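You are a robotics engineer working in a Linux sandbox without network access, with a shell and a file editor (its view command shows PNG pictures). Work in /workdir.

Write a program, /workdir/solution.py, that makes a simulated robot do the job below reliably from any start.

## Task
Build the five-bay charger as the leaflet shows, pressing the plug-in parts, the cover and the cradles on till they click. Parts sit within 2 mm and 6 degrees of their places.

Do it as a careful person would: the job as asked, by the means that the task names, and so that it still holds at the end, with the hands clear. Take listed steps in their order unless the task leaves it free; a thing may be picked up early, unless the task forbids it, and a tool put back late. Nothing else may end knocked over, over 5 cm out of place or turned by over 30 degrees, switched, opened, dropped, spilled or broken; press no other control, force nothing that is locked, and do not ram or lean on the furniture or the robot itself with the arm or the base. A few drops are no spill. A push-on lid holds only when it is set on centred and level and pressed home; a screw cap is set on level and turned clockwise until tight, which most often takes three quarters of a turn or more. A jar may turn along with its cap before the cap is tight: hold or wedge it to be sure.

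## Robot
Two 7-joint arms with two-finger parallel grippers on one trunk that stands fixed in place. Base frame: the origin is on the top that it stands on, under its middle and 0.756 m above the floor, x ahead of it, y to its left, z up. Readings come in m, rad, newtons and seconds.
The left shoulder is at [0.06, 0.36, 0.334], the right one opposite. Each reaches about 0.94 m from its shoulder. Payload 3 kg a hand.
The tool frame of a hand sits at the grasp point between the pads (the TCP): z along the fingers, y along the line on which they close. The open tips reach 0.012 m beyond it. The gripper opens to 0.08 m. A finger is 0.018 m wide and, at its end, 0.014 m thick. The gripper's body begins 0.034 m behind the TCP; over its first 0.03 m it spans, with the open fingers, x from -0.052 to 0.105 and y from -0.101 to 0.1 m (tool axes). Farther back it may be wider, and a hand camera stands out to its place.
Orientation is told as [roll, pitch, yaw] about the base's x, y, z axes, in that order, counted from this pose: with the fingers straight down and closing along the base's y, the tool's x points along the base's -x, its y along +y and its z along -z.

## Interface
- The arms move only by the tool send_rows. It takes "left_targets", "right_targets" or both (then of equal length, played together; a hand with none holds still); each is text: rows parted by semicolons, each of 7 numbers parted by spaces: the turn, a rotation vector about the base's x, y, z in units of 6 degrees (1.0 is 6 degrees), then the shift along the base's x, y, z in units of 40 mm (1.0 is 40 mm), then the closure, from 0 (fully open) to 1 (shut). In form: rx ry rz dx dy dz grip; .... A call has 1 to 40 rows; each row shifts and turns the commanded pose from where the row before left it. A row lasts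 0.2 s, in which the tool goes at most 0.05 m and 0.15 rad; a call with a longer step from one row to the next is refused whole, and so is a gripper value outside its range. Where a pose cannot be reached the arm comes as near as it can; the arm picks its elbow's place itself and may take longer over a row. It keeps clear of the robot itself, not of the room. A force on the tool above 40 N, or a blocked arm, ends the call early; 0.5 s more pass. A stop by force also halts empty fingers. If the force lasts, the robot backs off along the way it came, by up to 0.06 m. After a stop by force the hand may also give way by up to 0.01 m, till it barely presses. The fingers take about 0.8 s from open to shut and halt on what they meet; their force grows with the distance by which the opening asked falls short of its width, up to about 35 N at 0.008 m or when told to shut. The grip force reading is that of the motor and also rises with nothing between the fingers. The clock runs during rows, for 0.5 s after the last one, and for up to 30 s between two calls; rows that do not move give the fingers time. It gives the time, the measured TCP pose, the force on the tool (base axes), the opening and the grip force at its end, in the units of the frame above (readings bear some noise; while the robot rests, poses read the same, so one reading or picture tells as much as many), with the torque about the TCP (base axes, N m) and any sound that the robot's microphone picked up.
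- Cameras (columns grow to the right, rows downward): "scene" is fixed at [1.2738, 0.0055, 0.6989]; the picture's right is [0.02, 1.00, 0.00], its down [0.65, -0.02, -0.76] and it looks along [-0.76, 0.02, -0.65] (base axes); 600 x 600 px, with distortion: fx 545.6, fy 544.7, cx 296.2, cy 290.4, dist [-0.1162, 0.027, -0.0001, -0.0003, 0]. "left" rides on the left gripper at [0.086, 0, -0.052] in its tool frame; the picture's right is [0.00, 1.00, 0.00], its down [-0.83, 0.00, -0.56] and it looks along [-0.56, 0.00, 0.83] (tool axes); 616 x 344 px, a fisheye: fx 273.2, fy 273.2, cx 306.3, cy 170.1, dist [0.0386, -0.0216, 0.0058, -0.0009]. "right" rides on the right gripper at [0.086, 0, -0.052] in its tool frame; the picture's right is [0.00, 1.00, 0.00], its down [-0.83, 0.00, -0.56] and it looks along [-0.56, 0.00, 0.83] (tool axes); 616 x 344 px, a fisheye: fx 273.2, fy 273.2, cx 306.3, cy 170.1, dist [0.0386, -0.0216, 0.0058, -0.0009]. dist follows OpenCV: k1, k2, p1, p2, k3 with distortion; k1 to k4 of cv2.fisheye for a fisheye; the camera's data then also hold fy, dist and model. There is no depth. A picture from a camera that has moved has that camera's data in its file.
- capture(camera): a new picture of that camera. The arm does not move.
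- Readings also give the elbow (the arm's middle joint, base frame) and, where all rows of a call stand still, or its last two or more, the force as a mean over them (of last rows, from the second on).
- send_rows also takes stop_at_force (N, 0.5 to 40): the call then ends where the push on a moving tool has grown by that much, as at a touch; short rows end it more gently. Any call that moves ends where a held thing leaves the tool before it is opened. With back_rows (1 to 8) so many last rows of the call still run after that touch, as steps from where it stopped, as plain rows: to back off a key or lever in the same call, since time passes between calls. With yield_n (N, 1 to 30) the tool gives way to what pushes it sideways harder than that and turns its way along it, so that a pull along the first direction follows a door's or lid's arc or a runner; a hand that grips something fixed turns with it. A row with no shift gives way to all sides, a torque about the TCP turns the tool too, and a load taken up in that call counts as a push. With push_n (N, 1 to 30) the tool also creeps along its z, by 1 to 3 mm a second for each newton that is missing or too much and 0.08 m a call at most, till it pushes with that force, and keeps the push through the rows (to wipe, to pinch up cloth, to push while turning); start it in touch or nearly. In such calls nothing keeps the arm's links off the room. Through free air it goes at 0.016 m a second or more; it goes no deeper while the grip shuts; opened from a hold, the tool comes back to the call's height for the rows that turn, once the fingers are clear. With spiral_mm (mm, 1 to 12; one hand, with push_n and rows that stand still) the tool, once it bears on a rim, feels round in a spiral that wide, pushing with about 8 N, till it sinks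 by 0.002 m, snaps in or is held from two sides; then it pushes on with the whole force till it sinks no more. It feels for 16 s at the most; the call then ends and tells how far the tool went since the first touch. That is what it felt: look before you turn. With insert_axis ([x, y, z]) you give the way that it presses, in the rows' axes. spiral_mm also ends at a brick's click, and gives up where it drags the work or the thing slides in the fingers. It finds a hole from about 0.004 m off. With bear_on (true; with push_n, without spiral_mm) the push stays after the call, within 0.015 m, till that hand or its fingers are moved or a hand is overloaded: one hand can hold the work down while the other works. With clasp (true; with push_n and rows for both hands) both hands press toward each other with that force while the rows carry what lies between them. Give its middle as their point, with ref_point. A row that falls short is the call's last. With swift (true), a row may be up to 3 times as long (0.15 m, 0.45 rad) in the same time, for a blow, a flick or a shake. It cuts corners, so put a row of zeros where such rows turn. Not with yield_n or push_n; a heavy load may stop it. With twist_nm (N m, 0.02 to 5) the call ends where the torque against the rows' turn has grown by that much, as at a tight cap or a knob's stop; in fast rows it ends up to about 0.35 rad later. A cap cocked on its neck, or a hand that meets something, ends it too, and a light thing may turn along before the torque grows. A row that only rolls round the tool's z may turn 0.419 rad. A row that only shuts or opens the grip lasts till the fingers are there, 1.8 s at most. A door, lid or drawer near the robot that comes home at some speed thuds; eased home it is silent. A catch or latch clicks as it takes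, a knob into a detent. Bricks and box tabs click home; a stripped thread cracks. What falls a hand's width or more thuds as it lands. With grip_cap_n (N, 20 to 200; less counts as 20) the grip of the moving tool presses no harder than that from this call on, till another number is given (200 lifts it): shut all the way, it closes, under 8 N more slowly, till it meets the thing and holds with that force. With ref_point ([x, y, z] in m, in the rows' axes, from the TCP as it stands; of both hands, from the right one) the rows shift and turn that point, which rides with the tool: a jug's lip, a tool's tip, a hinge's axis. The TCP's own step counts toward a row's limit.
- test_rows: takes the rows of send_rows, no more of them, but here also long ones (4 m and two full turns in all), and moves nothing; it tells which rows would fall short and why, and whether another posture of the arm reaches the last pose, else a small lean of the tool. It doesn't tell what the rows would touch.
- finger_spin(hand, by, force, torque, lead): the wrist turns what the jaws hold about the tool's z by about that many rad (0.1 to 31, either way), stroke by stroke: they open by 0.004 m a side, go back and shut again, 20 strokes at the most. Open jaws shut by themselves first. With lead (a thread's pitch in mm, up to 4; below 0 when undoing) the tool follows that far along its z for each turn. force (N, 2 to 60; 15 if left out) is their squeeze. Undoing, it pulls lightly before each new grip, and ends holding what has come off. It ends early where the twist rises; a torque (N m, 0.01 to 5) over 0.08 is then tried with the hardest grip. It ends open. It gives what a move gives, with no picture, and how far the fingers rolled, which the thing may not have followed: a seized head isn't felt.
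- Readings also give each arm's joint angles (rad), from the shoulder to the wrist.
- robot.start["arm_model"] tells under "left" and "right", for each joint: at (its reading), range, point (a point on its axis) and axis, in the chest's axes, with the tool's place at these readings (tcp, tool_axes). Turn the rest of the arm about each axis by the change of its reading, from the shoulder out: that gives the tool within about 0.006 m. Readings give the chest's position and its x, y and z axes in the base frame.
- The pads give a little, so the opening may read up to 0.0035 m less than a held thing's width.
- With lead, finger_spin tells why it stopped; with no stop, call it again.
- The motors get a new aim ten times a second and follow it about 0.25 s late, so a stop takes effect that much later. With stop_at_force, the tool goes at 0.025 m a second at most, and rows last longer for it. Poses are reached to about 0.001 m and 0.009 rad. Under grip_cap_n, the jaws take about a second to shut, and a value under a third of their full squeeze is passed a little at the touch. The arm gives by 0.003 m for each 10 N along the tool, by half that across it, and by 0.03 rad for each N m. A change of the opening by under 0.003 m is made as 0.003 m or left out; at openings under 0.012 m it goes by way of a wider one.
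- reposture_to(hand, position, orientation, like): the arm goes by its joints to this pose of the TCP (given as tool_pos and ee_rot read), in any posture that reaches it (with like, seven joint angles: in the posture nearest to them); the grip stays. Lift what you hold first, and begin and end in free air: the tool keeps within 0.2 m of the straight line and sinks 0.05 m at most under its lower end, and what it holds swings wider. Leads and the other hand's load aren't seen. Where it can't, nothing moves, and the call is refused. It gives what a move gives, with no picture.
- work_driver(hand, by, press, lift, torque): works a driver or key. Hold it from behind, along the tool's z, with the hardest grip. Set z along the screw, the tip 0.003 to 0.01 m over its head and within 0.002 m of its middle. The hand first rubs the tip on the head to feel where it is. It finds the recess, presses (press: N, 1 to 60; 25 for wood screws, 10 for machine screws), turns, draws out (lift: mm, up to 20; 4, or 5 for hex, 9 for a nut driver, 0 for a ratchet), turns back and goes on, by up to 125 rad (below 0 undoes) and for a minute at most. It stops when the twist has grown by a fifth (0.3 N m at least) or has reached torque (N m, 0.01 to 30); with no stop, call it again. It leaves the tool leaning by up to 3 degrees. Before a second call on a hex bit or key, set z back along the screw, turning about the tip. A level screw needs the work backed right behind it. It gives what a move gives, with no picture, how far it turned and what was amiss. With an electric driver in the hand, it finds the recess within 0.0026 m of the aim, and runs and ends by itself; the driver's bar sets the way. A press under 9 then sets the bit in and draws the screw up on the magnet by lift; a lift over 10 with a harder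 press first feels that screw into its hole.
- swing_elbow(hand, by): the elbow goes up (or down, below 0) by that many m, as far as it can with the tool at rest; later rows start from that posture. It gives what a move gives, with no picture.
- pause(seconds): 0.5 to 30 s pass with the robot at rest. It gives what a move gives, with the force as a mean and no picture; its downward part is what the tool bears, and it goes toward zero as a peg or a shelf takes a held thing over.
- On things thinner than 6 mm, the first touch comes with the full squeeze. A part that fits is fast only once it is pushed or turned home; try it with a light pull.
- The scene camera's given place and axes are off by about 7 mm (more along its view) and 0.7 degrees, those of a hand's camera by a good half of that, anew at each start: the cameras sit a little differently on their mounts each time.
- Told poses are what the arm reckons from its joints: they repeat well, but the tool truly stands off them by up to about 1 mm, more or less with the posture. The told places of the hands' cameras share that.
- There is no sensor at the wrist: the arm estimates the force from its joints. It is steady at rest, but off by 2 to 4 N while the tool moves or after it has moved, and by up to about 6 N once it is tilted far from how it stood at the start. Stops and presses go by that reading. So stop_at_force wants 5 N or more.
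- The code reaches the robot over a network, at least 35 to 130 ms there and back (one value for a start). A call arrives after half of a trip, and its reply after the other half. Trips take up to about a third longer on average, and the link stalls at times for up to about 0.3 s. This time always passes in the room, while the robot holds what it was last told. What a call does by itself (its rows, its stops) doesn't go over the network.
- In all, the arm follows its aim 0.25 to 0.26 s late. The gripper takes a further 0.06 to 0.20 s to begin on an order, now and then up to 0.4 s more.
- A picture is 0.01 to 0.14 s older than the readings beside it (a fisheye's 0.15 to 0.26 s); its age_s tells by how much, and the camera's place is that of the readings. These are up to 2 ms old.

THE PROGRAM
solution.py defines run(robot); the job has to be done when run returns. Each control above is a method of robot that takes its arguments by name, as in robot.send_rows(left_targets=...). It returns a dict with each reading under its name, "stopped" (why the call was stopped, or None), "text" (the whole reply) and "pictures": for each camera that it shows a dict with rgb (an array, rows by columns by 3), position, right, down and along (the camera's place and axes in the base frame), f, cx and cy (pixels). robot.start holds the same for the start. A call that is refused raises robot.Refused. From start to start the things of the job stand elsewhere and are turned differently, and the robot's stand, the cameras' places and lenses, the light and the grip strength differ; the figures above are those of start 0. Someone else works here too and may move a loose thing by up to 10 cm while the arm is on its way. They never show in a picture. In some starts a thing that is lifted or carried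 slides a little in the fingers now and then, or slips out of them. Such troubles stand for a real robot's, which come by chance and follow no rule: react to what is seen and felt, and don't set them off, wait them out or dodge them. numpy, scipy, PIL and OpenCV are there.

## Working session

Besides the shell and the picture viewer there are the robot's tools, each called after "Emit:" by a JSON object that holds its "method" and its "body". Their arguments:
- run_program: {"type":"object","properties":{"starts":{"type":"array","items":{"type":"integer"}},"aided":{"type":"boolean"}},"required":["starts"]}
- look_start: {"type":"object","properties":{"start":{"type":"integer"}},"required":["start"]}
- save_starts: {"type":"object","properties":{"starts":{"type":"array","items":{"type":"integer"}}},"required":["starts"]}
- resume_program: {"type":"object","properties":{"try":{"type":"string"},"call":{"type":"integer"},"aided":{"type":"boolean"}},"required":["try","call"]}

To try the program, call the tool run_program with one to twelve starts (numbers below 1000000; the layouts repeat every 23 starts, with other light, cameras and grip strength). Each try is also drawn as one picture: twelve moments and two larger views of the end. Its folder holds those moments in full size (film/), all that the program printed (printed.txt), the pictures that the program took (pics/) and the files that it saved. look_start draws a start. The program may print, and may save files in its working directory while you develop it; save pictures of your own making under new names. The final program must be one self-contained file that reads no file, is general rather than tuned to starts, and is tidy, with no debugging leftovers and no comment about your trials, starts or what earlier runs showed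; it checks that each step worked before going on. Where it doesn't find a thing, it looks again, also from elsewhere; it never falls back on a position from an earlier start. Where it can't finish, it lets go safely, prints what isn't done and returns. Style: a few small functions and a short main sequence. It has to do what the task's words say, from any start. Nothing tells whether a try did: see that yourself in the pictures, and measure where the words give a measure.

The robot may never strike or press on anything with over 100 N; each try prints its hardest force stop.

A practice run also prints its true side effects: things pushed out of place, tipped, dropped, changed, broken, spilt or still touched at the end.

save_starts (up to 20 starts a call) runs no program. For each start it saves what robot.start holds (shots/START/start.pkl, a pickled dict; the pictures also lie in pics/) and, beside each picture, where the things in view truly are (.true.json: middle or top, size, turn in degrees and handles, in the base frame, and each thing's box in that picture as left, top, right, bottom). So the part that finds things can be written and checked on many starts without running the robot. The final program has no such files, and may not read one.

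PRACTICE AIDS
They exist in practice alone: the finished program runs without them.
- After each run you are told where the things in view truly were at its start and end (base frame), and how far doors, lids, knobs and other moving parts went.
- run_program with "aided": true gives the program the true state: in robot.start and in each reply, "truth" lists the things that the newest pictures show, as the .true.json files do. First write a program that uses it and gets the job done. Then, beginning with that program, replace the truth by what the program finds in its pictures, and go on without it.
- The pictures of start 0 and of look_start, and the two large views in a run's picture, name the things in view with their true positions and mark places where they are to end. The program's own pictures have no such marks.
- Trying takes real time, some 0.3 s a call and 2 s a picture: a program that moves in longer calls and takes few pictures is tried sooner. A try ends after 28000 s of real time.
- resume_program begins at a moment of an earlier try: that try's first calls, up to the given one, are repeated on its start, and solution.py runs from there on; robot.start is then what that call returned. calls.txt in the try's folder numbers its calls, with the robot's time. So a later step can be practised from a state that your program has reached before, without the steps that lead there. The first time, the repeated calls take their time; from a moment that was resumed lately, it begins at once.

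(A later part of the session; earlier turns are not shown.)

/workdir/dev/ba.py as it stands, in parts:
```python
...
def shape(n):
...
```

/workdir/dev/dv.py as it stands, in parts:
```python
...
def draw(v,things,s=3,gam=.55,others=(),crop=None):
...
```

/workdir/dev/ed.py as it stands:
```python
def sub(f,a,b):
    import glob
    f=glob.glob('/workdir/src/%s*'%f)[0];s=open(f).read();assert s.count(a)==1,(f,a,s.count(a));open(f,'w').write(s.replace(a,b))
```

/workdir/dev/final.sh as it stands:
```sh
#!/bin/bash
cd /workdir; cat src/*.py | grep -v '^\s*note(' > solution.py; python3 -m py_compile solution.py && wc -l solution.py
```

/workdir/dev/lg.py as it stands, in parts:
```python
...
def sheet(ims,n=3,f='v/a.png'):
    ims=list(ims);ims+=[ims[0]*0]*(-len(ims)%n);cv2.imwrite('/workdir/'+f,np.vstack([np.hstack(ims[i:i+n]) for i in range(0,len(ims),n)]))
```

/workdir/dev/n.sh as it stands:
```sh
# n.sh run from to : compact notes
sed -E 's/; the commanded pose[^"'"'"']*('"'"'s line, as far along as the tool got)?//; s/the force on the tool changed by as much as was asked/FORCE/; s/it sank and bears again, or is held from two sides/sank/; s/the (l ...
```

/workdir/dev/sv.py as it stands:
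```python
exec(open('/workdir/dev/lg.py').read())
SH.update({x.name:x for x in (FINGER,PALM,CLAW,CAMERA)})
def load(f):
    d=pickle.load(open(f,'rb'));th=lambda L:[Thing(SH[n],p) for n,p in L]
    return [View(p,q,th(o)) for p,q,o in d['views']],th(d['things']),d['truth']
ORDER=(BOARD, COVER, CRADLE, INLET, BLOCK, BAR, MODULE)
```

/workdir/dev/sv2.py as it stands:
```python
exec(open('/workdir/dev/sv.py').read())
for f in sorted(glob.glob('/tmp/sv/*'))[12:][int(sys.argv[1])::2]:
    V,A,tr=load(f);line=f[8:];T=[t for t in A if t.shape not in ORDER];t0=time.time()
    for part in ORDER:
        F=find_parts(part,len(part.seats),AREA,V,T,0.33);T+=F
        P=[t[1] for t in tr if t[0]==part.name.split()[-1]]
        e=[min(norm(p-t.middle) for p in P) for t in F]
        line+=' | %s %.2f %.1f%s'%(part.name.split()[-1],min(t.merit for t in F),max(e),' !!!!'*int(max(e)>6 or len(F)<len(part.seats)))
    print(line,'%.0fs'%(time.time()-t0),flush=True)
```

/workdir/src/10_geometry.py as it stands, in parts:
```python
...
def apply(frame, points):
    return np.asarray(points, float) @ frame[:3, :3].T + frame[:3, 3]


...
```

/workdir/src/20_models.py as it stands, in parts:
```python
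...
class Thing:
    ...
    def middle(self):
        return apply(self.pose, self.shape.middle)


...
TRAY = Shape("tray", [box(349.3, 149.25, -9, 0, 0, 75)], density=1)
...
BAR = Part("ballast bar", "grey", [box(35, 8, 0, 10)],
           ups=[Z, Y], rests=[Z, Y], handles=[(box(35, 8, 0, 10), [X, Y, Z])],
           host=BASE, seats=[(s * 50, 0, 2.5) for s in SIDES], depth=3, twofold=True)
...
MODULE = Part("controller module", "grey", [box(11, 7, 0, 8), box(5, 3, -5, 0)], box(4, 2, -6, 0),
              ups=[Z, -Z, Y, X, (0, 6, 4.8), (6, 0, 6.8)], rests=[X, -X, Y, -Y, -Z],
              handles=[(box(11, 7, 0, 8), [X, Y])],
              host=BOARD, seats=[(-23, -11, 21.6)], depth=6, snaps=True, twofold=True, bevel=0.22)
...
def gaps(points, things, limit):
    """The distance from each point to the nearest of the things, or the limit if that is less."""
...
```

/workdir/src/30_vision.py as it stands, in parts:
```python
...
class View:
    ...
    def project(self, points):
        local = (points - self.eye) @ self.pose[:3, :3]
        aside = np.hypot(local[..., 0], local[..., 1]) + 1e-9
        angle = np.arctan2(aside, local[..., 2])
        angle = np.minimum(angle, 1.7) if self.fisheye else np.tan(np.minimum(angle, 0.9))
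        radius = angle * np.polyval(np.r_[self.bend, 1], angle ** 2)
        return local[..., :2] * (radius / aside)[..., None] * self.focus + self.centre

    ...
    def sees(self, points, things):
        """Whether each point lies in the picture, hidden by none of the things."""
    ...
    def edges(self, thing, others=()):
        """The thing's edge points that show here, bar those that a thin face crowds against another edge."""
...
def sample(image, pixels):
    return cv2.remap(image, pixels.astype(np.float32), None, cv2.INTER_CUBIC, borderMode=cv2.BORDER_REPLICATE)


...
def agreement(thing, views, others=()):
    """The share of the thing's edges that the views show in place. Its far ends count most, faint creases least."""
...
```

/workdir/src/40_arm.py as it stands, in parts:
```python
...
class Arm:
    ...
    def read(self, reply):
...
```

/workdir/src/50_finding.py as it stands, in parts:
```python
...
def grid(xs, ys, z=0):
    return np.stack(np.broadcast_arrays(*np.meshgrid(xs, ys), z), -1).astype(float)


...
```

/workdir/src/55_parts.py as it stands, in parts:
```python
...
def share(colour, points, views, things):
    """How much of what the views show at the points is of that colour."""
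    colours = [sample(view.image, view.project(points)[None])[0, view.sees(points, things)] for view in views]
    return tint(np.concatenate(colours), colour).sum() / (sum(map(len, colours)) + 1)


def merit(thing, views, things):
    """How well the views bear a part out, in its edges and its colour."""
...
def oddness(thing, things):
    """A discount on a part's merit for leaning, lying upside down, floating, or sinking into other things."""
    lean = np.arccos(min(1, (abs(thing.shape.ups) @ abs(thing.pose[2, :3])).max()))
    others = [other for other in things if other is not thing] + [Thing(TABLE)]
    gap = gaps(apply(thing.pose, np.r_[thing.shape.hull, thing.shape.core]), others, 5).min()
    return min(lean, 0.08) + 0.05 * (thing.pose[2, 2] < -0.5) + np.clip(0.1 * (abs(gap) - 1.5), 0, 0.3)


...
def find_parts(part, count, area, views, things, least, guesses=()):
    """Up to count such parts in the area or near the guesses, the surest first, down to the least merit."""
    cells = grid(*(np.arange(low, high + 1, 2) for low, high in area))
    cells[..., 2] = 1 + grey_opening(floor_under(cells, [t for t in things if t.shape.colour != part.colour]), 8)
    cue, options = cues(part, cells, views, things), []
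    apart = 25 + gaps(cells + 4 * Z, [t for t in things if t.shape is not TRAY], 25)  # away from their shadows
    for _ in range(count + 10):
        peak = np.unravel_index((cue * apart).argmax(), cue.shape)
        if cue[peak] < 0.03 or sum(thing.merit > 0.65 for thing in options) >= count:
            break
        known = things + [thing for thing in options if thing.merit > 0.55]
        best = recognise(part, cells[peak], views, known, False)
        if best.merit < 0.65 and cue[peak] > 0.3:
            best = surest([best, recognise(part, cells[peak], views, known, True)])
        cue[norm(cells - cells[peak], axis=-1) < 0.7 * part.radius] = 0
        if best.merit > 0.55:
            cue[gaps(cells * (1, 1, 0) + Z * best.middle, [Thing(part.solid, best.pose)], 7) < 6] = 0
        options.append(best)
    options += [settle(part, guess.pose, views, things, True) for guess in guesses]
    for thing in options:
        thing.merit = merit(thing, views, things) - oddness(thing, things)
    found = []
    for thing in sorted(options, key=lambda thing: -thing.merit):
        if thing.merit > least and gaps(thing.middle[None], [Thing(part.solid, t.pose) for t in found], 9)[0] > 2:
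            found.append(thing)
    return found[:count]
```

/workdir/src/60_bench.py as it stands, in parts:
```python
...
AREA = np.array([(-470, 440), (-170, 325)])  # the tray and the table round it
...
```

```bash
cd /workdir && bash dev/n.sh 032_start2308 0 200 200 | grep -v "line"; grep survey runs/032*/notes.txt | sed 's/survey.*controller/controller/'; bash dev/n.sh 031_start2314 0 2000 220 | grep -B12 -A8 "fingers missed" | grep -v "line\|load"; sleep 300; sort /tmp/c0 /tmp/c1 | sed 's/_start/\//;s/ | [a-z]*/ |/g'
```

```text
[43] inspect module [102.4 -93.47 1.85] 16 ([102.3, -93.5, 1.8], .62
[43] plan 16.79 left 14.0 [0 0 -5.] twist 0 tilt [2, 0, 0] [179.5 180.87 11.] [1 0 .]
[47] last look [-.05 -.29 -.08 -.33 -.01 .31] .53 .62 112
[49] gripped 14.0 14.0 [-.36 .67 -.06] [-.1 .9 1.5]
[54] load [.04 0 .01 .1 .15 .09] .58 14.0 T[-.4 .2 .5] 1 
[56] load [.02 .01 .02 -.01 .05 -.06] .57 14.0 T[-.7 .6 .3] 1 
[57] set [-.15 -.21 -.07 -.77 .07 .54] [2.1 -1.3 .9]
[66] inspect module [179.72 180.87 11.58] 16 ([179.1, 180.3, 10.8], .67
[66] plan 12.67 left 14.0 [0 0 -15.] twist 0 tilt [50, 40, 30] [179.48 -15 8.95] [.17 0 .98]
[70] last look [-.08 .06 .01 .06 -.11 -.05] .52 .67 58
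[72] gripped 14.0 13.0 [-.48 -.64 -.22] [.2 2.6 -.1]
[80] load [.02 .02 .01 -.12 .03 -.16] .67 13.0 !!T[-1.6 .4 -1.6] -0 
[82] load [.02 .02 .01 .02 -.02 .02] .7 13.0 T[-.5 -.5 -.5] 0 
[83] set [-0 .01 -.04 -.12 .3 .94] [1.5 1.3 1.3]
[92] inspect module [179.48 -14.72 10.93] 16 ([179.5, -14.8, 9.4], .63
[92] plan 4.72 left 14.0 [0 0 -10.] twist 0 tilt [0, 0, 0] [-23 -11 21.6] [0 0 1.]
[98] last look [-.1 -.11 .07 -.09 .16 -.09] .74 .63 70
[100] gripped 14.0 12.7 [.15 .48 -.14] [1.3 .2 1.]
[105] load [.01 -.01 -.01 .03 -.13 .03] .59 12.7 T[-.5 -.3 -.] -0 
[107] load [.01 -.01 .01 .03 .15 .01] .66 12.7 T[-1.3 -.7 -.3] -0 
[108] TEXT ["stop 12: FORCE"]
[108] down [-0 -0 -0 .27 .26 4.42] [1.3 -.5 1.7] 
[109] TEXT ['went: [-.0028, .0008, -.0035]', 'heard: snap', 'stop 12: sank']
[110] spiral [-.26 -.66 -0 -2.53 .96 .72] [1.2 -.3 .1]
[112] push [-.46 -.94 -0 -2.53 .96 .72] [.4 .6 20.3] True [-.24 .08 -1.]
[121] SEATED module [-.86 1.55 -.06 .37 .22 .51] .57
[121] time 255.98 57.56
[37] controller module', array([102., -93.,   2.]), np.float64(0.73))
[311] SEATED block [-.48 -.06 -.01 .17 .03 .31] .72
[317] inspect block [224.2 .06 6.04] 16 ([224.1, -.2, 6.], .72
[317] plan 18.3 left 14.0 [0 0 -16.] twist 0 tilt [0, 0, 0] [206.15 120 6.] [0 1 .]
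[321] last look [-.16 .05 -.16 .01 -.04 .14] .66 .72 130
[323] gripped 14.0 12.9 [.45 -.52 .91] [.4 1.3 .7]
[324] TEXT ['stop 3: the held thing left the tool']
[324] TROUBLE the block slipped out of the fingers
[333] inspect block [223.13 -1.84 .] 130 ([267.9, 24.2, 6.], .7 ([223.7, -0 , 6.], .69 ([258.8, -105.7, -3.], .65
[340] inspect block [223.72 -.01 6.04] 16 ([223.8, .1, 6.1], .73
[340] plan 20.22 left 14.0 [0 0 -16.] twist 0 tilt [0, 0, 0] [206.15 120 6.] [0 1 .]
[343] last look [.04 -.03 -.04 .02 -.06 .15] .67 .73 130
[345] gripped 14.0 .0 [-.9 -.37 3.82] [-3.1 2.7 7.6]
[345] TROUBLE the fingers missed the block
[355] inspect block [267.86 24.21 6.02] 16 ([268 , 24.2, 6.1], .72
[355] plan 20.73 left 14.0 [0 0 -16.] twist 0 tilt [10, 10, 10] [206.15 120 6.] [0 1 .]
[361] last look [.14 .03 -.15 -.04 .05 -.04] .69 .72 114
[363] gripped 14.0 12.9 [.23 .12 .09] [1.9 .3 .9]
016/3 | 0.80 1.7 | 0.65 1.7 | 0.59 2.6 | 0.86 1.6 | 0.71 1.9 | 0.82 1.3 | 0.77 0.8 48s
016/4 | 0.71 0.5 | 0.70 1.8 | 0.63 1.8 | 0.87 1.3 | 0.45 4.5 | 0.77 1.1 | 0.70 0.6 53s
016/5 | 0.71 1.2 | 0.68 1.0 | 0.43 1.5 | 0.76 1.5 | 0.57 1.3 | 0.67 1.4 | 0.48 4.5 60s
016/9 | 0.73 0.7 | 0.66 1.6 | 0.46 1.8 | 0.81 1.3 | 0.56 1.7 | 0.72 1.4 | 0.53 1.1 71s
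027/49 | 0.80 1.7 | 0.66 2.0 | 0.53 2.2 | 0.84 1.8 | 0.64 1.9 | 0.82 1.8 | 0.68 1.5 57s
027/56 | 0.78 1.7 | 0.66 2.0 | 0.67 1.8 | 0.76 1.5 | 0.62 2.0 | 0.73 2.2 | 0.66 1.5 54s
027/57 | 0.78 1.3 | 0.66 2.3 | 0.69 1.7 | 0.86 1.3 | 0.61 1.7 | 0.70 1.3 | 0.63 0.6 55s
027/62 | 0.81 1.3 | 0.67 1.3 | 0.59 1.2 | 0.86 1.7 | 0.66 1.2 | 0.78 1.4 | 0.74 0.5 44s
027/64 | 0.80 1.6 | 0.69 2.9 | 0.49 2.3 | 0.81 2.0 | 0.63 2.8 | 0.83 2.8 | 0.73 2.5 63s
027/65 | 0.74 1.4 | 0.69 1.1 | 0.60 1.8 | 0.80 1.5 | 0.60 1.0 | 0.68 1.2 | 0.71 0.2 65s
027/66 | 0.78 0.7 | 0.71 0.9 | 0.60 1.3 | 0.80 0.8 | 0.64 0.9 | 0.76 0.4 | 0.68 0.5 74s
027/67 | 0.81 1.1 | 0.67 2.2 | 0.69 1.3 | 0.89 1.4 | 0.65 1.3 | 0.83 1.0 | 0.69 1.0 42s
027/68 | 0.80 0.7 | 0.70 1.7 | 0.77 1.5 | 0.87 0.8 | 0.49 2.2 | 0.71 1.6 | 0.74 0.5 40s
028/69 | 0.73 0.9 | 0.67 1.2 | 0.54 3.1 | 0.69 1.0 | 0.50 1.3 | 0.50 210.4 !!!! | 0.58 414.1 !!!! 84s
028/70 | 0.77 0.4 | 0.66 1.1 | 0.54 0.7 | 0.81 0.3 | 0.60 1.1 | 0.81 0.9 | 0.62 0.8 72s
028/71 | 0.81 1.1 | 0.73 0.9 | 0.63 1.1 | 0.90 1.4 | 0.58 1.9 | 0.78 1.2 | 0.73 1.6 39s
028/73 | 0.78 1.0 | 0.71 1.3 | 0.58 1.0 | 0.86 0.2 | 0.46 3.7 | 0.76 0.8 | 0.66 0.2 72s
028/74 | 0.82 1.4 | 0.73 1.6 | 0.52 1.5 | 0.84 1.2 | 0.65 2.0 | 0.80 1.5 | 0.69 2.4 58s
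028/75 | 0.68 1.1 | 0.67 1.8 | 0.55 1.5 | 0.80 1.5 | 0.67 1.5 | 0.75 0.5 | 0.76 0.6 49s
028/78 | 0.82 1.1 | 0.68 2.2 | 0.54 5.1 | 0.85 1.2 | 0.64 0.8 | 0.82 1.8 | 0.69 0.3 74s
028/81 | 0.83 0.9 | 0.70 1.5 | 0.53 2.2 | 0.84 1.3 | 0.70 1.2 | 0.86 2.2 | 0.63 0.9 28s
028/86 | 0.80 0.9 | 0.66 1.0 | 0.62 1.9 | 0.79 0.7 | 0.66 1.2 | 0.78 1.4 | 0.70 1.1 27s
031/2307 | 0.82 1.0 | 0.69 1.5 | 0.44 1.5 | 0.84 0.6 | 0.66 1.5 | 0.83 1.4 | 0.57 1.1 53s
031/2308 | 0.78 0.1 | 0.69 1.6 | 0.72 0.4 | 0.84 1.0 | 0.66 1.4 | 0.80 0.5 | 0.68 6.1 !!!! 24s
031/2309 | 0.77 0.8 | 0.67 1.5 | 0.52 1.7 | 0.82 1.3 | 0.60 2.7 | 0.72 2.4 | 0.63 1.7 70s
031/2314 | 0.82 1.0 | 0.68 1.6 | 0.61 1.3 | 0.61 0.8 | 0.62 1.8 | 0.80 1.0 | 0.58 1.2 53s
```

```bash
cd /workdir && export OMP_NUM_THREADS=1 OPENBLAS_NUM_THREADS=1; cat > /tmp/p.py <<'E'
exec(open('/workdir/dev/sv.py').read())
V,A,tr=load('/tmp/sv/028_start69');T=[t for t in A if t.shape not in (BAR,MODULE)]
print([t for t in tr if t[0] in('module','bar')],[(t.shape.name,t.middle) for t in A if t.shape in (BAR,MODULE)])
_r=recognise
def recognise(part,spot,*a):
    t=_r(part,spot,*a);print('  ',spot,a[-1],t.middle.round(),round(t.merit,2));return t
for part in (BAR,MODULE):
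    F=find_parts(part,len(part.seats),AREA,V,T,0.33);T+=F;print(part.name,[(t.middle,t.merit) for t in F])
E
python3 /tmp/p.py | sed 's/array//g'
```

```text
[('bar', ([-234.4,  154.9,    4.4]), -38, 0), ('bar', ([234.9, 176.7,   4.4]), -112, 0), ('module', ([130.4, -86.9,  -2.6]), 1, 0)] [('ballast bar', ([235.2 , 176.1 ,   4.93])), ('ballast bar', ([-233.12,  155.22,    5.  ])), ('controller module', ([129.52, -86.8 ,  -2.07]))]
   [130. -88.  -8.] False [106. -89.  -4.] 0.33
   [220. 148.   1.] False [235. 176.   5.] 0.66
   [248. 216.   1.] False [232. 177.  18.] 0.43
   [-212.  136.    1.] False [-233.  155.    5.] 0.43
   [-258.  172.    1.] False [-233.  155.    5.] 0.43
   [228. 200.   1.] False [229. 174.  15.] 0.45
   [  0. 176.   1.] False [-25. 153.  32.] 0.42
   [ 98. 172.   1.] False [ 65. 149.  32.] 0.41
   [150. -74.   1.] False [153. -79.   8.] 0.39
   [218. 174.   1.] False [229. 174.  15.] 0.44
   [-232.  152.    1.] False [-233.  155.    5.] 0.44
   [-26. 184.   1.] False [-15. 214.   5.] 0.5
ballast bar [(([235.2 , 176.1 ,   4.93]), np.float64(0.7755839523297953)), (([-25.45, 153.03,  32.23]), np.float64(0.46557131539106744))]
   [124. -88.  -8.] False [130. -87.  -2.] 0.57
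   [124. -88.  -8.] True [130. -87.  -3.] 0.5
   [ 136. -100.   -8.] False [ 129. -100.   -2.] 0.33
   [-208.  136.    1.] False [-216.  140.    7.] 0.58
   [ 124. -100.   -8.] False [130. -88.  11.] 0.32
   [-260.  174.    1.] False [-252.  169.    7.] 0.56
   [148. -86.  -8.] False [141. -79.  16.] 0.35
   [-40. -62.   1.] False [-34. -56.   7.] 0.43
   [ 36. -62.   1.] False [ 32. -60.   6.] 0.4
   [-346.  222.    1.] False [-339.  217.    6.] 0.45
   [ 96. 170.   1.] False [ 89. 165.  25.] 0.42
   [148. -98.  -8.] False [148. -86.  -2.] 0.29
controller module [(([-215.57,  140.44,    6.97]), np.float64(0.5752465172675746))]
```

```bash
cd /workdir && export OMP_NUM_THREADS=1 OPENBLAS_NUM_THREADS=1; grep survey runs/028_start69/notes.txt | head -1 | sed 's/survey.*contact block//'; grep "inspect ball\|SEATED ball" runs/028_start69/notes.txt; cat > /tmp/p.py <<'E'
exec(open('/workdir/dev/sv.py').read())
V,A,tr=load('/tmp/sv/028_start69');T=[t for t in A if t.shape not in (BAR,MODULE)]
t=[t for t in A if t.shape is BAR][1];ins=lambda t:apply(t.pose, t.shape.points + 0.2 * t.shape.faces.sum(1))[::3]
print(merit(t,V,T),agreement(t,V,T),share('grey',ins(t),V,T),oddness(t,T))
sheet([draw(v,[],3,1,crop=(t.middle,130)) for v in V[:10]],5)
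for v in V[3:7]: print(sample(v.image,v.project(np.array([[(-150,130,0),t.middle+Z*5]]))).round().tolist())
for f in sorted(glob.glob('/tmp/sv/*')):
    V,A,tr=load(f)
    c=np.log(8+np.median([np.median(sample(v.image,v.project(grid(np.arange(-300,300,20),np.arange(-50,200,20)))).reshape(-1,3)[v.sees(grid(np.arange(-300,300,20),np.arange(-50,200,20),1).reshape(-1,3),A)],0) for v in V[:3]],0))
    print(f[8:],'b-r %.2f g %.2f'%(c[2]-c[0],2*c[1]-c[0]-c[2]),*['%s %.2f'%(p.name.split()[-1],min(share(p.colour,ins(t),V,[o for o in A if o is not t]) for t in A if t.shape is p)) for p in ORDER])
E
python3 /tmp/p.py | sed 's/array//g'
```

```text
[65] ', array([275., -94.,  -3.]), np.float64(0.5)) ('ballast bar', array([235., 176.,   5.]), np.float64(0.78)) ('ballast bar', array([-233.,  155.,    5.]), np.float64(0.46)) ('controller module', array([130., -87.,  -2.]), np.float64(0.58))
[131] inspect ballast bar [-233.12  155.22    5.  ] 16 (array([-234.3,  154.9,    5. ]), np.float64(0.64))
[157] SEATED ballast bar [-0.14  0.1   0.   -0.27 -0.43  0.49] 0.79
[163] inspect ballast bar [235.2  176.1    4.93] 16 (array([235.1, 176.1,   5.1]), np.float64(0.74))
[191] SEATED ballast bar [-0.07 -0.02 -0.14  0.22 -0.32  0.49] 0.78
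0.4648593371639239 0.4648593371639239 0.9834294 0.003949580584475396
[[[130.0, 123.0, 108.0], [86.0, 84.0, 77.0]]]
[[[157.0, 151.0, 136.0], [151.0, 149.0, 144.0]]]
[[[165.0, 160.0, 141.0], [209.0, 205.0, 198.0]]]
[[[110.0, 106.0, 91.0], [67.0, 62.0, 52.0]]]
013_start0 b-r -0.11 g 0.06 board 0.68 cover 0.97 cradle 0.83 inlet 0.97 block 0.75 bar 0.98 module 0.82
013_start17 b-r -0.06 g 0.09 board 0.90 cover 0.98 cradle 0.77 inlet 0.92 block 0.69 bar 0.94 module 1.00
015_start14 b-r -0.07 g 0.07 board 0.81 cover 0.97 cradle 0.73 inlet 0.95 block 0.74 bar 1.00 module 0.98
015_start15 b-r -0.12 g 0.07 board 0.73 cover 0.97 cradle 0.87 inlet 0.73 block 0.73 bar 0.98 module 1.00
015_start2 b-r -0.10 g 0.06 board 0.67 cover 0.98 cradle 0.85 inlet 0.97 block 0.78 bar 0.98 module 1.00
015_start5 b-r -0.12 g 0.09 board 0.83 cover 0.96 cradle 0.93 inlet 0.92 block 0.76 bar 0.97 module 0.88
015_start7 b-r 0.05 g 0.10 board 0.76 cover 0.96 cradle 0.49 inlet 0.95 block 0.61 bar 0.92 module 0.99
015_start8 b-r -0.06 g 0.07 board 0.81 cover 0.91 cradle 0.78 inlet 0.93 block 0.71 bar 0.96 module 0.50
016_start1 b-r -0.08 g 0.06 board 0.76 cover 0.98 cradle 0.81 inlet 0.90 block 0.77 bar 0.96 module 1.00
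016_start13 b-r -0.05 g 0.09 board 0.92 cover 0.98 cradle 0.67 inlet 0.90 block 0.71 bar 0.96 module 1.00
016_start15 b-r -0.14 g 0.07 board 0.73 cover 0.96 cradle 0.87 inlet 0.74 block 0.75 bar 0.98 module 1.00
016_start17 b-r -0.06 g 0.09 board 0.91 cover 0.98 cradle 0.78 inlet 0.92 block 0.70 bar 0.94 module 1.00
016_start3 b-r -0.10 g 0.14 board 0.71 cover 0.97 cradle 0.85 inlet 0.92 block 0.70 bar 0.96 module 1.00
016_start4 b-r -0.16 g 0.08 board 0.49 cover 0.87 cradle 0.88 inlet 0.95 block 0.69 bar 0.90 module 1.00
016_start5 b-r -0.11 g 0.09 board 0.82 cover 0.96 cradle 0.87 inlet 0.92 block 0.74 bar 0.96 module 0.82
016_start9 b-r -0.07 g 0.13 board 0.90 cover 0.97 cradle 0.71 inlet 0.81 block 0.68 bar 0.98 module 0.99
027_start49 b-r -0.07 g 0.07 board 0.80 cover 0.96 cradle 0.84 inlet 0.93 block 0.65 bar 0.96 module 1.00
027_start56 b-r 0.00 g 0.03 board 0.77 cover 0.96 cradle 0.82 inlet 0.92 block 0.71 bar 0.94 module 1.00
027_start57 b-r -0.08 g 0.14 board 0.86 cover 0.94 cradle 0.91 inlet 0.89 block 0.72 bar 0.95 module 0.99
027_start62 b-r -0.12 g 0.09 board 0.60 cover 0.95 cradle 0.86 inlet 0.96 block 0.69 bar 0.95 module 1.00
027_start64 b-r 0.00 g 0.09 board 0.89 cover 0.95 cradle 0.49 inlet 0.87 block 0.66 bar 0.95 module 1.00
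027_start65 b-r -0.07 g 0.07 board 0.79 cover 0.93 cradle 0.70 inlet 0.97 block 0.71 bar 0.98 module 1.00
027_start66 b-r 0.01 g 0.02 board 0.71 cover 0.98 cradle 0.73 inlet 0.98 block 0.58 bar 0.95 module 0.92
027_start67 b-r -0.05 g 0.11 board 0.83 cover 0.94 cradle 0.83 inlet 0.85 block 0.70 bar 0.92 module 1.00
027_start68 b-r -0.09 g 0.09 board 0.73 cover 0.95 cradle 0.81 inlet 0.88 block 0.80 bar 0.99 module 1.00
028_start69 b-r -0.15 g 0.10 board 0.75 cover 0.97 cradle 0.87 inlet 0.90 block 0.76 bar 0.98 module 0.84
028_start70 b-r -0.07 g 0.10 board 0.89 cover 0.97 cradle 0.69 inlet 0.82 block 0.73 bar 0.93 module 1.00
028_start71 b-r -0.05 g 0.04 board 0.67 cover 0.96 cradle 0.78 inlet 0.98 block 0.74 bar 0.98 module 1.00
028_start73 b-r -0.05 g 0.09 board 0.79 cover 0.91 cradle 0.77 inlet 0.98 block 0.66 bar 0.92 module 1.00
028_start74 b-r -0.05 g 0.08 board 0.77 cover 0.96 cradle 0.73 inlet 0.96 block 0.70 bar 0.99 module 0.86
028_start75 b-r 0.05 g 0.04 board 0.48 cover 0.95 cradle 0.68 inlet 0.98 block 0.65 bar 0.96 module 0.69
028_start78 b-r -0.06 g 0.10 board 0.87 cover 0.95 cradle 0.66 inlet 0.87 block 0.68 bar 0.99 module 0.97
028_start81 b-r 0.04 g 0.08 board 0.76 cover 0.96 cradle 0.43 inlet 0.94 block 0.68 bar 0.99 module 0.95
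028_start86 b-r -0.14 g 0.05 board 0.66 cover 0.98 cradle 0.86 inlet 0.92 block 0.71 bar 0.98 module 1.00
031_start2307 b-r 0.05 g 0.07 board 0.71 cover 0.97 cradle 0.41 inlet 0.97 block 0.60 bar 0.95 module 1.00
031_start2308 b-r 0.04 g 0.08 board 0.61 cover 0.90 cradle 0.62 inlet 0.98 block 0.14 bar 0.98 module 0.63
031_start2309 b-r -0.06 g 0.07 board 0.83 cover 0.95 cradle 0.71 inlet 0.92 block 0.71 bar 0.96 module 0.97
031_start2314 b-r -0.07 g 0.05 board 0.83 cover 0.96 cradle 0.75 inlet 0.94 block 0.71 bar 0.99 module 0.98
```

View /workdir/v/a.png

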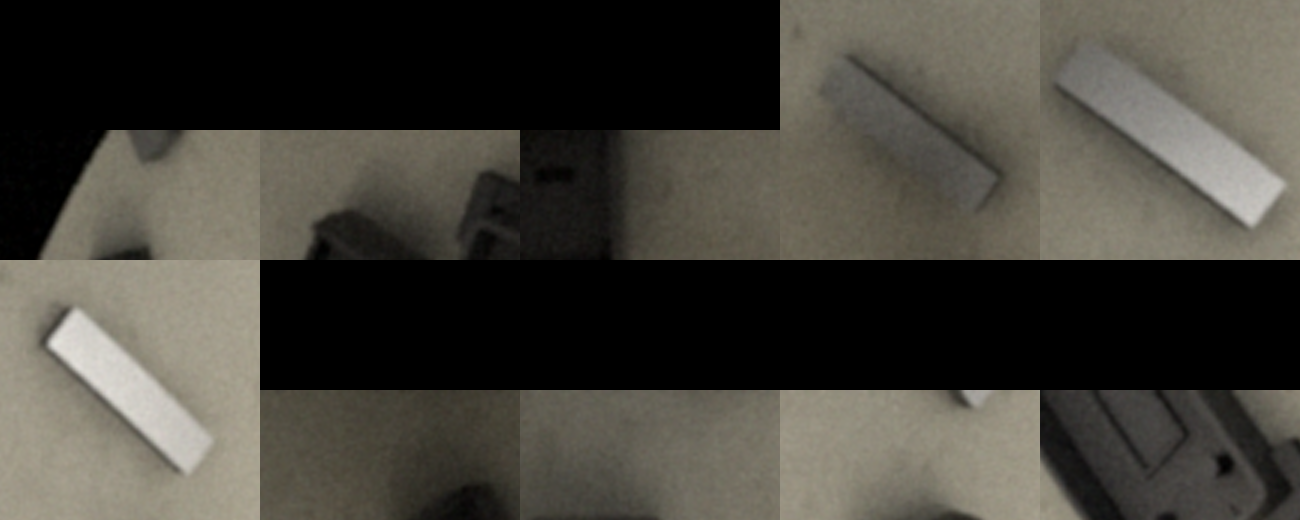

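```bash
cd /workdir && export OMP_NUM_THREADS=1 OPENBLAS_NUM_THREADS=1; cat > /tmp/p.py <<'E'
exec(open('/workdir/dev/sv.py').read())
V,A,tr=load('/tmp/sv/028_start69');T=[t for t in A if t.shape not in (BAR,MODULE)]
t=[t for t in A if t.shape is BAR][1]
print([(n,len(v.edges(t,T)),round(agreement(t,[v],T),2)) for n,v in enumerate(V) if len(v.edges(t,T))])
sheet([draw(v,[t],5,1,crop=(t.middle,220)) for v in V[3:6]],3)
E
python3 /tmp/p.py | sed 's/np.float64//g'
```

```text
[(3, 98, (0.58)), (4, 82, (0.53)), (5, 98, (0.28))]
```

View /workdir/v/a.png

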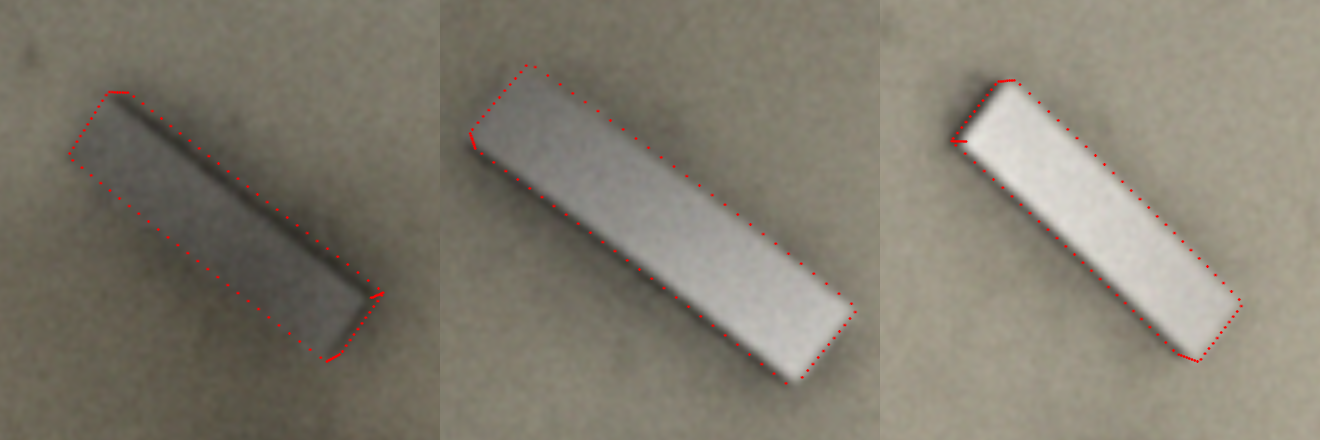

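```bash
cd /workdir && cat > /tmp/e.py <<'E'
exec(open('dev/ed.py').read())
sub('55','''    apart = 25 + gaps(cells + 4 * Z, [t for t in things if t.shape is not TRAY], 25)  # away from their shadows
''','''    clutter = [thing for thing in things if thing.shape is not TRAY]
    apart = 25 + gaps(cells + 4 * Z, clutter, 25)
''')
sub('55','''    """Up to count such parts in the area or near the guesses, the surest first, down to the least merit."""
''','''    """Up to count such parts in the area or near the guesses, the surest first, down to the least merit.

    What lies apart from the known things is preferred, since their shadows and edges can pass for a part.
    """
''')
sub('55','''    return found[:count]
''','''    return sorted(found, key=lambda t: -t.merit - 0.02 * max(0, gaps(apply(t.pose, part.hull), clutter, 5).min()))[:count]
'''.replace('''    return sorted(found, key=lambda t: -t.merit - 0.02 * max(0, gaps(apply(t.pose, part.hull), clutter, 5).min()))[:count]
''','''    found.sort(key=lambda t: -t.merit - 0.02 * max(0, gaps(apply(t.pose, part.hull), clutter, 5).min()))
    return found[:count]
'''))
E
python3 /tmp/e.py; sed -i 's/\[12:\]//' dev/sv2.py; export OMP_NUM_THREADS=1 OPENBLAS_NUM_THREADS=1; (python3 dev/sv2.py 0 > /tmp/c0 2>&1 & python3 dev/sv2.py 1 > /tmp/c1 2>&1; wait); cat /tmp/c0 /tmp/c1 | wc -l; grep -h '!!\|Error' /tmp/c0 /tmp/c1
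```

```text
Still running in the background as job /tmp/bash_jobs.1000/9861dfa7bf34 (pid 10909).
```

```bash
cd /workdir && cat /tmp/bash_jobs.1000/9861dfa7bf34/stdout; bash dev/final.sh; awk 'length>120' solution.py; md5sum solution.py
```

```text
38
015_start8 | board 0.72 0.8 | cover 0.70 1.7 | cradle 0.62 1.7 | inlet 0.83 0.7 | block 0.57 1.1 | bar 0.73 1.4 | module 0.61 6.7 !!!! 63s
031_start2308 | board 0.78 0.1 | cover 0.69 1.6 | cradle 0.72 0.4 | inlet 0.84 1.0 | block 0.66 1.4 | bar 0.80 0.5 | module 0.68 6.1 !!!! 22s
1450 solution.py
ed4e36b106d4a1b49963f59715bc1401  solution.py
```

Emit:
{"method": "run_program", "body": {"starts": [2315,2316,2317,2318,2319,2320,2321,2322]}}

```text
start 2315: the program ran to its end; ended at 1389 s after 894 calls; force stops 1, the hardest at 40 N; side effects: none; picture: runs/033_start2315/film.png
truly, at the start (base frame, m): power inlet middle [0.276, 0.122, 0.012], turned 125.0 degrees; ballast bar middle [0.375, 0.097, 0.009], turned 174.0 degrees; ballast bar middle [0.735, 0.325, 0.009], turned 36.0 degrees; charger circuit board middle [0.558, 0.174, 0.017], turned 32.0 degrees; contact block middle [0.738, 0.209, 0.01], turned 163.0 degrees; contact block middle [0.834, 0.116, 0.001], turned 19.0 degrees; contact block middle [0.915, 0.184, 0.002], turned -145.0 degrees; contact block middle [0.798, 0.155, 0.01], turned -7.0 degrees; contact block middle [0.836, 0.194, 0.01], turned -54.0 degrees; controller module middle [0.766, 0.414, 0.011], turned -155.0 degrees; charger cover middle [0.542, 0.257, 0.018], turned -145.0 degrees; charger cradle middle [0.495, -0.057, 0.019], turned -145.0 degrees; charger cradle middle [0.439, -0.086, 0.019], turned 118.0 degrees; charger cradle middle [0.349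, -0.158, 0.015], turned 162.0 degrees; charger cradle middle [0.244, 0.04, 0.019], turned 123.0 degrees; charger cradle middle [0.674, 0.064, 0.019], turned 122.0 degrees
truly, at the end (base frame, m): power inlet middle [0.71, 0.16, 0.017], turned 33.0 degrees; contact block middle [0.528, 0.051, 0.033], turned -147.0 degrees; contact block middle [0.567, 0.076, 0.033], turned 33.0 degrees; contact block middle [0.645, 0.125, 0.033], turned -147.0 degrees; contact block middle [0.606, 0.101, 0.033], turned -148.0 degrees; charger cover middle [0.609, 0.095, 0.03], turned 32.0 degrees; charger cradle middle [0.647, 0.12, 0.05], turned 33.0 degrees; charger cradle middle [0.57, 0.071, 0.05], turned 33.0 degrees; charger cradle middle [0.609, 0.095, 0.05], turned 33.0 degrees; charger cradle middle [0.531, 0.046, 0.05], turned 33.0 degrees; charger cradle middle [0.686, 0.145, 0.05], turned 33.0 degrees
Setback: the fingers missed the contact block.
The charger is built.

start 2316: the program ran to its end; ended at 1097 s after 754 calls; force stops 0; side effects: none; picture: runs/033_start2316/film.png
truly, at the start (base frame, m): power inlet middle [0.463, -0.057, 0.012], turned -42.0 degrees; ballast bar middle [0.342, 0.117, 0.01], turned -3.0 degrees; ballast bar middle [0.599, 0.468, 0.01], turned -112.0 degrees; charger circuit board middle [0.518, 0.206, 0.017], turned 48.0 degrees; contact block middle [0.621, 0.321, 0.011], turned -132.0 degrees; contact block middle [0.781, 0.224, 0.003], turned -128.0 degrees; contact block middle [0.63, 0.284, 0.011], turned 50.0 degrees; contact block middle [0.79, 0.326, 0.011], turned -41.0 degrees; contact block middle [0.721, 0.214, 0.011], turned 19.0 degrees; controller module middle [0.726, 0.434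, 0.012], turned 26.0 degrees; charger cover middle [0.456, 0.262, 0.019], turned 48.0 degrees; charger cradle middle [0.575, -0.001, 0.016], turned 83.0 degrees; charger cradle middle [0.258, -0.05, 0.016], turned 0.0 degrees; charger cradle middle [0.438, -0.144, 0.018], turned -172.0 degrees; charger cradle middle [0.392, 0.024, 0.02], turned -103.0 degrees; charger cradle middle [0.269, 0.058, 0.02], turned -165.0 degrees
truly, at the end (base frame, m): power inlet middle [0.669, 0.232, 0.017], turned 48.0 degrees; contact block middle [0.583, 0.146, 0.034], turned 48.0 degrees; contact block middle [0.552, 0.112, 0.034], turned -132.0 degrees; contact block middle [0.614, 0.18, 0.034], turned -132.0 degrees; contact block middle [0.521, 0.078, 0.034], turned 48.0 degrees; charger cover middle [0.588, 0.142, 0.031], turned 48.0 degrees; charger cradle middle [0.526, 0.074, 0.051], turned 48.0 degrees; charger cradle middle [0.557, 0.108, 0.051], turned 48.0 degrees; charger cradle middle [0.649, 0.211, 0.051], turned 48.0 degrees; charger cradle middle [0.619, 0.176, 0.051], turned 48.0 degrees; charger cradle middle [0.588, 0.142, 0.051], turned 48.0 degrees
The charger is built.

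start 2317: the program ran to its end; ended at 2196 s after 1260 calls; force stops 0; side effects: none; picture: runs/033_start2317/film.png
truly, at the start (base frame, m): power inlet middle [0.467, -0.267, 0.011], turned 29.0 degrees; ballast bar middle [0.464, -0.024, 0.009], turned -146.0 degrees; ballast bar middle [0.845, 0.108, 0.009], turned -86.0 degrees; charger circuit board middle [0.649, -0.049, 0.016], turned 14.0 degrees; contact block middle [0.826, -0.165, 0.01], turned -139.0 degrees; contact block middle [0.889, 0.02, 0.01], turned 55.0 degrees; contact block middle [1.021, 0.028, 0.001], turned -13.0 degrees; contact block middle [0.838, -0.027, 0.01], turned -166.0 degrees; contact block middle [0.807, -0.058, 0.01], turned -30.0 degrees; controller module middle [0.964, 0.084, 0.011], turned 130.0 degrees; charger cover middle [0.629, 0.032, 0.018], turned 14.0 degrees; charger cradle middle [0.503, -0.205, 0.019], turned 14.0 degrees; charger cradle middle [0.434, -0.195, 0.019], turned -111.0 degrees; charger cradle middle [0.371, -0.238, 0.019], turned 14.0 degrees; charger cradle middle [0.764, -0.203, 0.016], turned 142.0 degrees; charger cradle middle [0.328, -0.088, 0.019], turned -114.0 degrees
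truly, at the end (base frame, m): power inlet middle [0.79, -0.11, 0.016], turned 14.0 degrees; ballast bar middle [0.624, -0.151, 0.012], turned -166.0 degrees; ballast bar middle [0.845, 0.108, 0.009], turned -86.0 degrees; charger circuit board middle [0.649, -0.049, 0.016], turned 14.0 degrees; contact block middle [0.826, -0.165, 0.01], turned -139.0 degrees; contact block middle [0.889, 0.02, 0.01], turned 55.0 degrees; contact block middle [1.021, 0.028, 0.001], turned -13.0 degrees; contact block middle [0.838, -0.027, 0.01], turned -166.0 degrees; contact block middle [0.807, -0.058, 0.01], turned -30.0 degrees; controller module middle [0.964, 0.084, 0.011], turned 130.0 degrees; charger cover middle [0.653, 0.05, 0.016], turned 14.0 degrees; charger cradle middle [0.503, -0.205, 0.019], turned 14.0 degrees; charger cradle middle [0.434, -0.194, 0.019], turned -111.0 degrees; charger cradle middle [0.371, -0.238, 0.019], turned 14.0 degrees; charger cradle middle [0.764, -0.203, 0.016], turned 141.0 degrees; charger cradle middle [0.328, -0.088, 0.019], turned -114.0 degrees
Setback: the fingers missed the ballast bar.
Setback: no loose ballast bar is to be seen.
Setback: no loose ballast bar is to be seen.
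Setback: no loose ballast bar is to be seen.
Setback: no loose ballast bar is to be seen.
Setback: the fingers missed the ballast bar.
Setback: no loose ballast bar is to be seen.
Setback: there is no way to grip the ballast bar.
Setback: the fingers missed the ballast bar.
Stopped, as a ballast bar could not be built in. Not built in: 1 ballast bar, 1 circuit board, 1 controller module, 5 contact block, 1 cover, 5 cradle.

start 2318: the program ran to its end; ended at 1356 s after 921 calls; force stops 0; side effects: none; picture: runs/033_start2318/film.png
truly, at the start (base frame, m): power inlet middle [0.396, -0.203, 0.008], turned -124.0 degrees; ballast bar middle [0.342, 0.051, 0.006], turned -77.0 degrees; ballast bar middle [0.639, 0.326, 0.006], turned 61.0 degrees; charger circuit board middle [0.519, 0.123, 0.013], turned 45.0 degrees; contact block middle [0.785, 0.156, 0.007], turned -82.0 degrees; contact block middle [0.746, 0.168, 0.007], turned -112.0 degrees; contact block middle [0.805, 0.311, 0.007], turned 7.0 degrees; contact block middle [0.751, 0.232, 0.007], turned -131.0 degrees; contact block middle [0.698, 0.191, 0.007], turned 61.0 degrees; controller module middle [0.642, 0.401, 0.008], turned 58.0 degrees; charger cover middle [0.46, 0.183, 0.015], turned 45.0 degrees; charger cradle middle [0.473, -0.086, 0.015], turned 45.0 degrees; charger cradle middle [0.44, -0.027, 0.015], turned 42.0 degrees; charger cradle middle [0.469, -0.187, 0.01], turned -33.0 degrees; charger cradle middle [0.612, -0.044, 0.01], turned -43.0 degrees; charger cradle middle [0.29, -0.068, 0.015], turned 19.0 degrees
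truly, at the end (base frame, m): power inlet middle [0.67, 0.143, 0.013], turned 45.0 degrees; contact block middle [0.581, 0.062, 0.03], turned 45.0 degrees; contact block middle [0.516, -0.003, 0.03], turned 45.0 degrees; contact block middle [0.549, 0.03, 0.03], turned -135.0 degrees; charger cover middle [0.585, 0.058, 0.027], turned 45.0 degrees; charger cradle middle [0.618, 0.09, 0.047], turned 45.0 degrees; charger cradle middle [0.52, -0.007, 0.047], turned 46.0 degrees; charger cradle middle [0.585, 0.058, 0.047], turned 45.0 degrees; charger cradle middle [0.65, 0.123, 0.047], turned 45.0 degrees; charger cradle middle [0.552, 0.025, 0.047], turned 45.0 degrees
Setback: the power inlet slipped out of the fingers.
Setback: the ballast bar does not go into its seat.
Setback: the circuit board slipped out of the fingers.
Setback: the contact block slipped out of the fingers.
The charger is built.

start 2319: the program ran to its end; ended at 1246 s after 857 calls; force stops 0; side effects: none; picture: runs/033_start2319/film.png
truly, at the start (base frame, m): power inlet middle [0.36, -0.021, 0.014], turned -120.0 degrees; ballast bar middle [0.39, 0.08, 0.012], turned -127.0 degrees; ballast bar middle [0.606, 0.387, 0.012], turned -59.0 degrees; charger circuit board middle [0.54, 0.215, 0.019], turned 53.0 degrees; contact block middle [0.699, 0.289, 0.013], turned 90.0 degrees; contact block middle [0.68, 0.365, 0.013], turned -144.0 degrees; contact block middle [0.844, 0.352, 0.013], turned 126.0 degrees; contact block middle [0.805, 0.31, 0.013], turned 41.0 degrees; contact block middle [0.688, 0.401, 0.013], turned 147.0 degrees; controller module middle [0.784, 0.44, 0.014], turned 164.0 degrees; charger cover middle [0.473, 0.265, 0.02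], turned 53.0 degrees; charger cradle middle [0.583, -0.027, 0.017], turned -35.0 degrees; charger cradle middle [0.485, -0.019, 0.021], turned 76.0 degrees; charger cradle middle [0.43, 0.028, 0.021], turned 57.0 degrees; charger cradle middle [0.397, -0.06, 0.021], turned 54.0 degrees; charger cradle middle [0.287, 0.079, 0.021], turned 111.0 degrees
truly, at the end (base frame, m): power inlet middle [0.687, 0.255, 0.019], turned 53.0 degrees; contact block middle [0.637, 0.199, 0.035], turned -127.0 degrees; contact block middle [0.554, 0.088, 0.035], turned -127.0 degrees; contact block middle [0.582, 0.125, 0.035], turned 53.0 degrees; contact block middle [0.665, 0.235, 0.035], turned -127.0 degrees; contact block middle [0.61, 0.162, 0.035], turned 53.0 degrees; charger cover middle [0.615, 0.158, 0.032], turned 53.0 degrees; charger cradle middle [0.67, 0.232, 0.052], turned 53.0 degrees; charger cradle middle [0.56, 0.085, 0.052], turned 53.0 degrees; charger cradle middle [0.615, 0.158, 0.052], turned 53.0 degrees; charger cradle middle [0.642, 0.195, 0.052], turned 53.0 degrees; charger cradle middle [0.587, 0.121, 0.052], turned 53.0 degrees
Setback: the contact block slipped out of the fingers.
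The charger is built.

start 2320: the program ran to its end; ended at 1156 s after 790 calls; force stops 0; side effects: none; picture: runs/033_start2320/film.png
truly, at the start (base frame, m): power inlet middle [0.383, -0.052, 0.014], turned 51.0 degrees; ballast bar middle [0.355, 0.06, 0.012], turned -76.0 degrees; ballast bar middle [0.634, 0.425, 0.012], turned 84.0 degrees; charger circuit board middle [0.567, 0.197, 0.019], turned 46.0 degrees; contact block middle [0.881, 0.267, 0.005], turned -129.0 degrees; contact block middle [0.768, 0.283, 0.013], turned -56.0 degrees; contact block middle [0.666, 0.471, 0.013], turned -100.0 degrees; contact block middle [0.737, 0.369, 0.013], turned 73.0 degrees; contact block middle [0.796, 0.328, 0.013], turned 0.0 degrees; controller module middle [0.76, 0.185, 0.014], turned -104.0 degrees; charger cover middle [0.506, 0.255, 0.02], turned 46.0 degrees; charger cradle middle [0.527, -0.013, 0.021], turned 46.0 degrees; charger cradle middle [0.433, -0.033, 0.021], turned -37.0 degrees; charger cradle middle [0.438, -0.145, 0.021], turned -102.0 degrees; charger cradle middle [0.457, 0.066, 0.021], turned 174.0 degrees; charger cradle middle [0.314, -0.063, 0.018], turned 2.0 degrees
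truly, at the end (base frame, m): power inlet middle [0.717, 0.221, 0.019], turned 47.0 degrees; contact block middle [0.63, 0.137, 0.035], turned -133.0 degrees; contact block middle [0.566, 0.07, 0.035], turned -134.0 degrees; contact block middle [0.598, 0.104, 0.035], turned 47.0 degrees; contact block middle [0.693, 0.204, 0.035], turned 46.0 degrees; contact block middle [0.661, 0.17, 0.035], turned -133.0 degrees; charger cover middle [0.634, 0.133, 0.032], turned 47.0 degrees; charger cradle middle [0.571, 0.067, 0.052], turned 46.0 degrees; charger cradle middle [0.634, 0.133, 0.052], turned 47.0 degrees; charger cradle middle [0.666, 0.167, 0.052], turned 47.0 degrees; charger cradle middle [0.697, 0.2, 0.052], turned 46.0 degrees; charger cradle middle [0.602, 0.1, 0.052], turned 47.0 degrees
The charger is built.

start 2321: the program ran to its end; ended at 1220 s after 806 calls; force stops 0; side effects: none; picture: runs/033_start2321/film.png
truly, at the start (base frame, m): power inlet middle [0.47, -0.104, 0.009], turned 162.0 degrees; ballast bar middle [0.383, 0.127, 0.006], turned 143.0 degrees; ballast bar middle [0.669, 0.419, 0.006], turned -126.0 degrees; charger circuit board middle [0.565, 0.208, 0.014], turned 50.0 degrees; contact block middle [0.833, 0.29, 0.007], turned -115.0 degrees; contact block middle [0.721, 0.38, 0.007], turned 114.0 degrees; contact block middle [0.849, 0.442, -0.001], turned -46.0 degrees; contact block middle [0.852, 0.23, -0.002], turned 155.0 degrees; contact block middle [0.885, 0.284, -0.002], turned 124.0 degrees; controller module middle [0.756, 0.48, 0.008], turned -109.0 degrees; charger cover middle [0.501, 0.262, 0.015], turned 50.0 degrees; charger cradle middle [0.543, -0.013, 0.016], turned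 138.0 degrees; charger cradle middle [0.419, -0.053, 0.016], turned -91.0 degrees; charger cradle middle [0.344, -0.018, 0.016], turned 145.0 degrees; charger cradle middle [0.444, 0.051, 0.016], turned 80.0 degrees; charger cradle middle [0.319, 0.081, 0.016], turned 10.0 degrees
truly, at the end (base frame, m): power inlet middle [0.714, 0.239, 0.014], turned 49.0 degrees; contact block middle [0.661, 0.186, 0.03], turned -130.0 degrees; contact block middle [0.691, 0.221, 0.03], turned -131.0 degrees; contact block middle [0.601, 0.116, 0.03], turned 49.0 degrees; contact block middle [0.571, 0.081, 0.03], turned -131.0 degrees; contact block middle [0.631, 0.151, 0.03], turned 49.0 degrees; charger cover middle [0.636, 0.147, 0.027], turned 49.0 degrees; charger cradle middle [0.576, 0.077, 0.047], turned 49.0 degrees; charger cradle middle [0.696, 0.217, 0.047], turned 49.0 degrees; charger cradle middle [0.606, 0.112, 0.047], turned 50.0 degrees; charger cradle middle [0.636, 0.147, 0.047], turned 49.0 degrees; charger cradle middle [0.666, 0.182, 0.047], turned 49.0 degrees
The charger is built.

start 2322: the program ran to its end; ended at 1296 s after 839 calls; force stops 0; side effects: none; picture: runs/033_start2322/film.png
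truly, at the start (base frame, m): power inlet middle [0.283, 0.088, 0.013], turned -67.0 degrees; ballast bar middle [0.259, 0.125, 0.011], turned 45.0 degrees; ballast bar middle [0.667, 0.422, 0.011], turned 146.0 degrees; charger circuit board middle [0.53, 0.208, 0.018], turned 45.0 degrees; contact block middle [0.757, 0.272, 0.012], turned 126.0 degrees; contact block middle [0.794, 0.322, 0.012], turned 129.0 degrees; contact block middle [0.792, 0.366, 0.012], turned 134.0 degrees; contact block middle [0.847, 0.271, 0.004], turned -134.0 degrees; contact block middle [0.674, 0.317, 0.012], turned 143.0 degrees; controller module middle [0.719, 0.465, 0.013], turned -59.0 degrees; charger cover middle [0.471, 0.268, 0.019], turned 45.0 degrees; charger cradle middle [0.483, -0.001, 0.02], turned 45.0 degrees; charger cradle middle [0.316, -0.063, 0.02], turned -26.0 degrees; charger cradle middle [0.416, -0.139, 0.02], turned 28.0 degrees; charger cradle middle [0.418, 0.1, 0.02], turned -30.0 degrees; charger cradle middle [0.364, 0.022, 0.02], turned -146.0 degrees
truly, at the end (base frame, m): power inlet middle [0.681, 0.226, 0.018], turned 45.0 degrees; contact block middle [0.559, 0.113, 0.034], turned 45.0 degrees; contact block middle [0.591, 0.145, 0.034], turned 45.0 degrees; contact block middle [0.526, 0.081, 0.034], turned -135.0 degrees; charger cover middle [0.595, 0.141, 0.031], turned 45.0 degrees; charger cradle middle [0.53, 0.076, 0.051], turned 45.0 degrees; charger cradle middle [0.563, 0.108, 0.051], turned 45.0 degrees; charger cradle middle [0.595, 0.141, 0.051], turned 44.0 degrees; charger cradle middle [0.628, 0.173, 0.051], turned 45.0 degrees; charger cradle middle [0.661, 0.206, 0.051], turned 45.0 degrees
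The charger is built.
```

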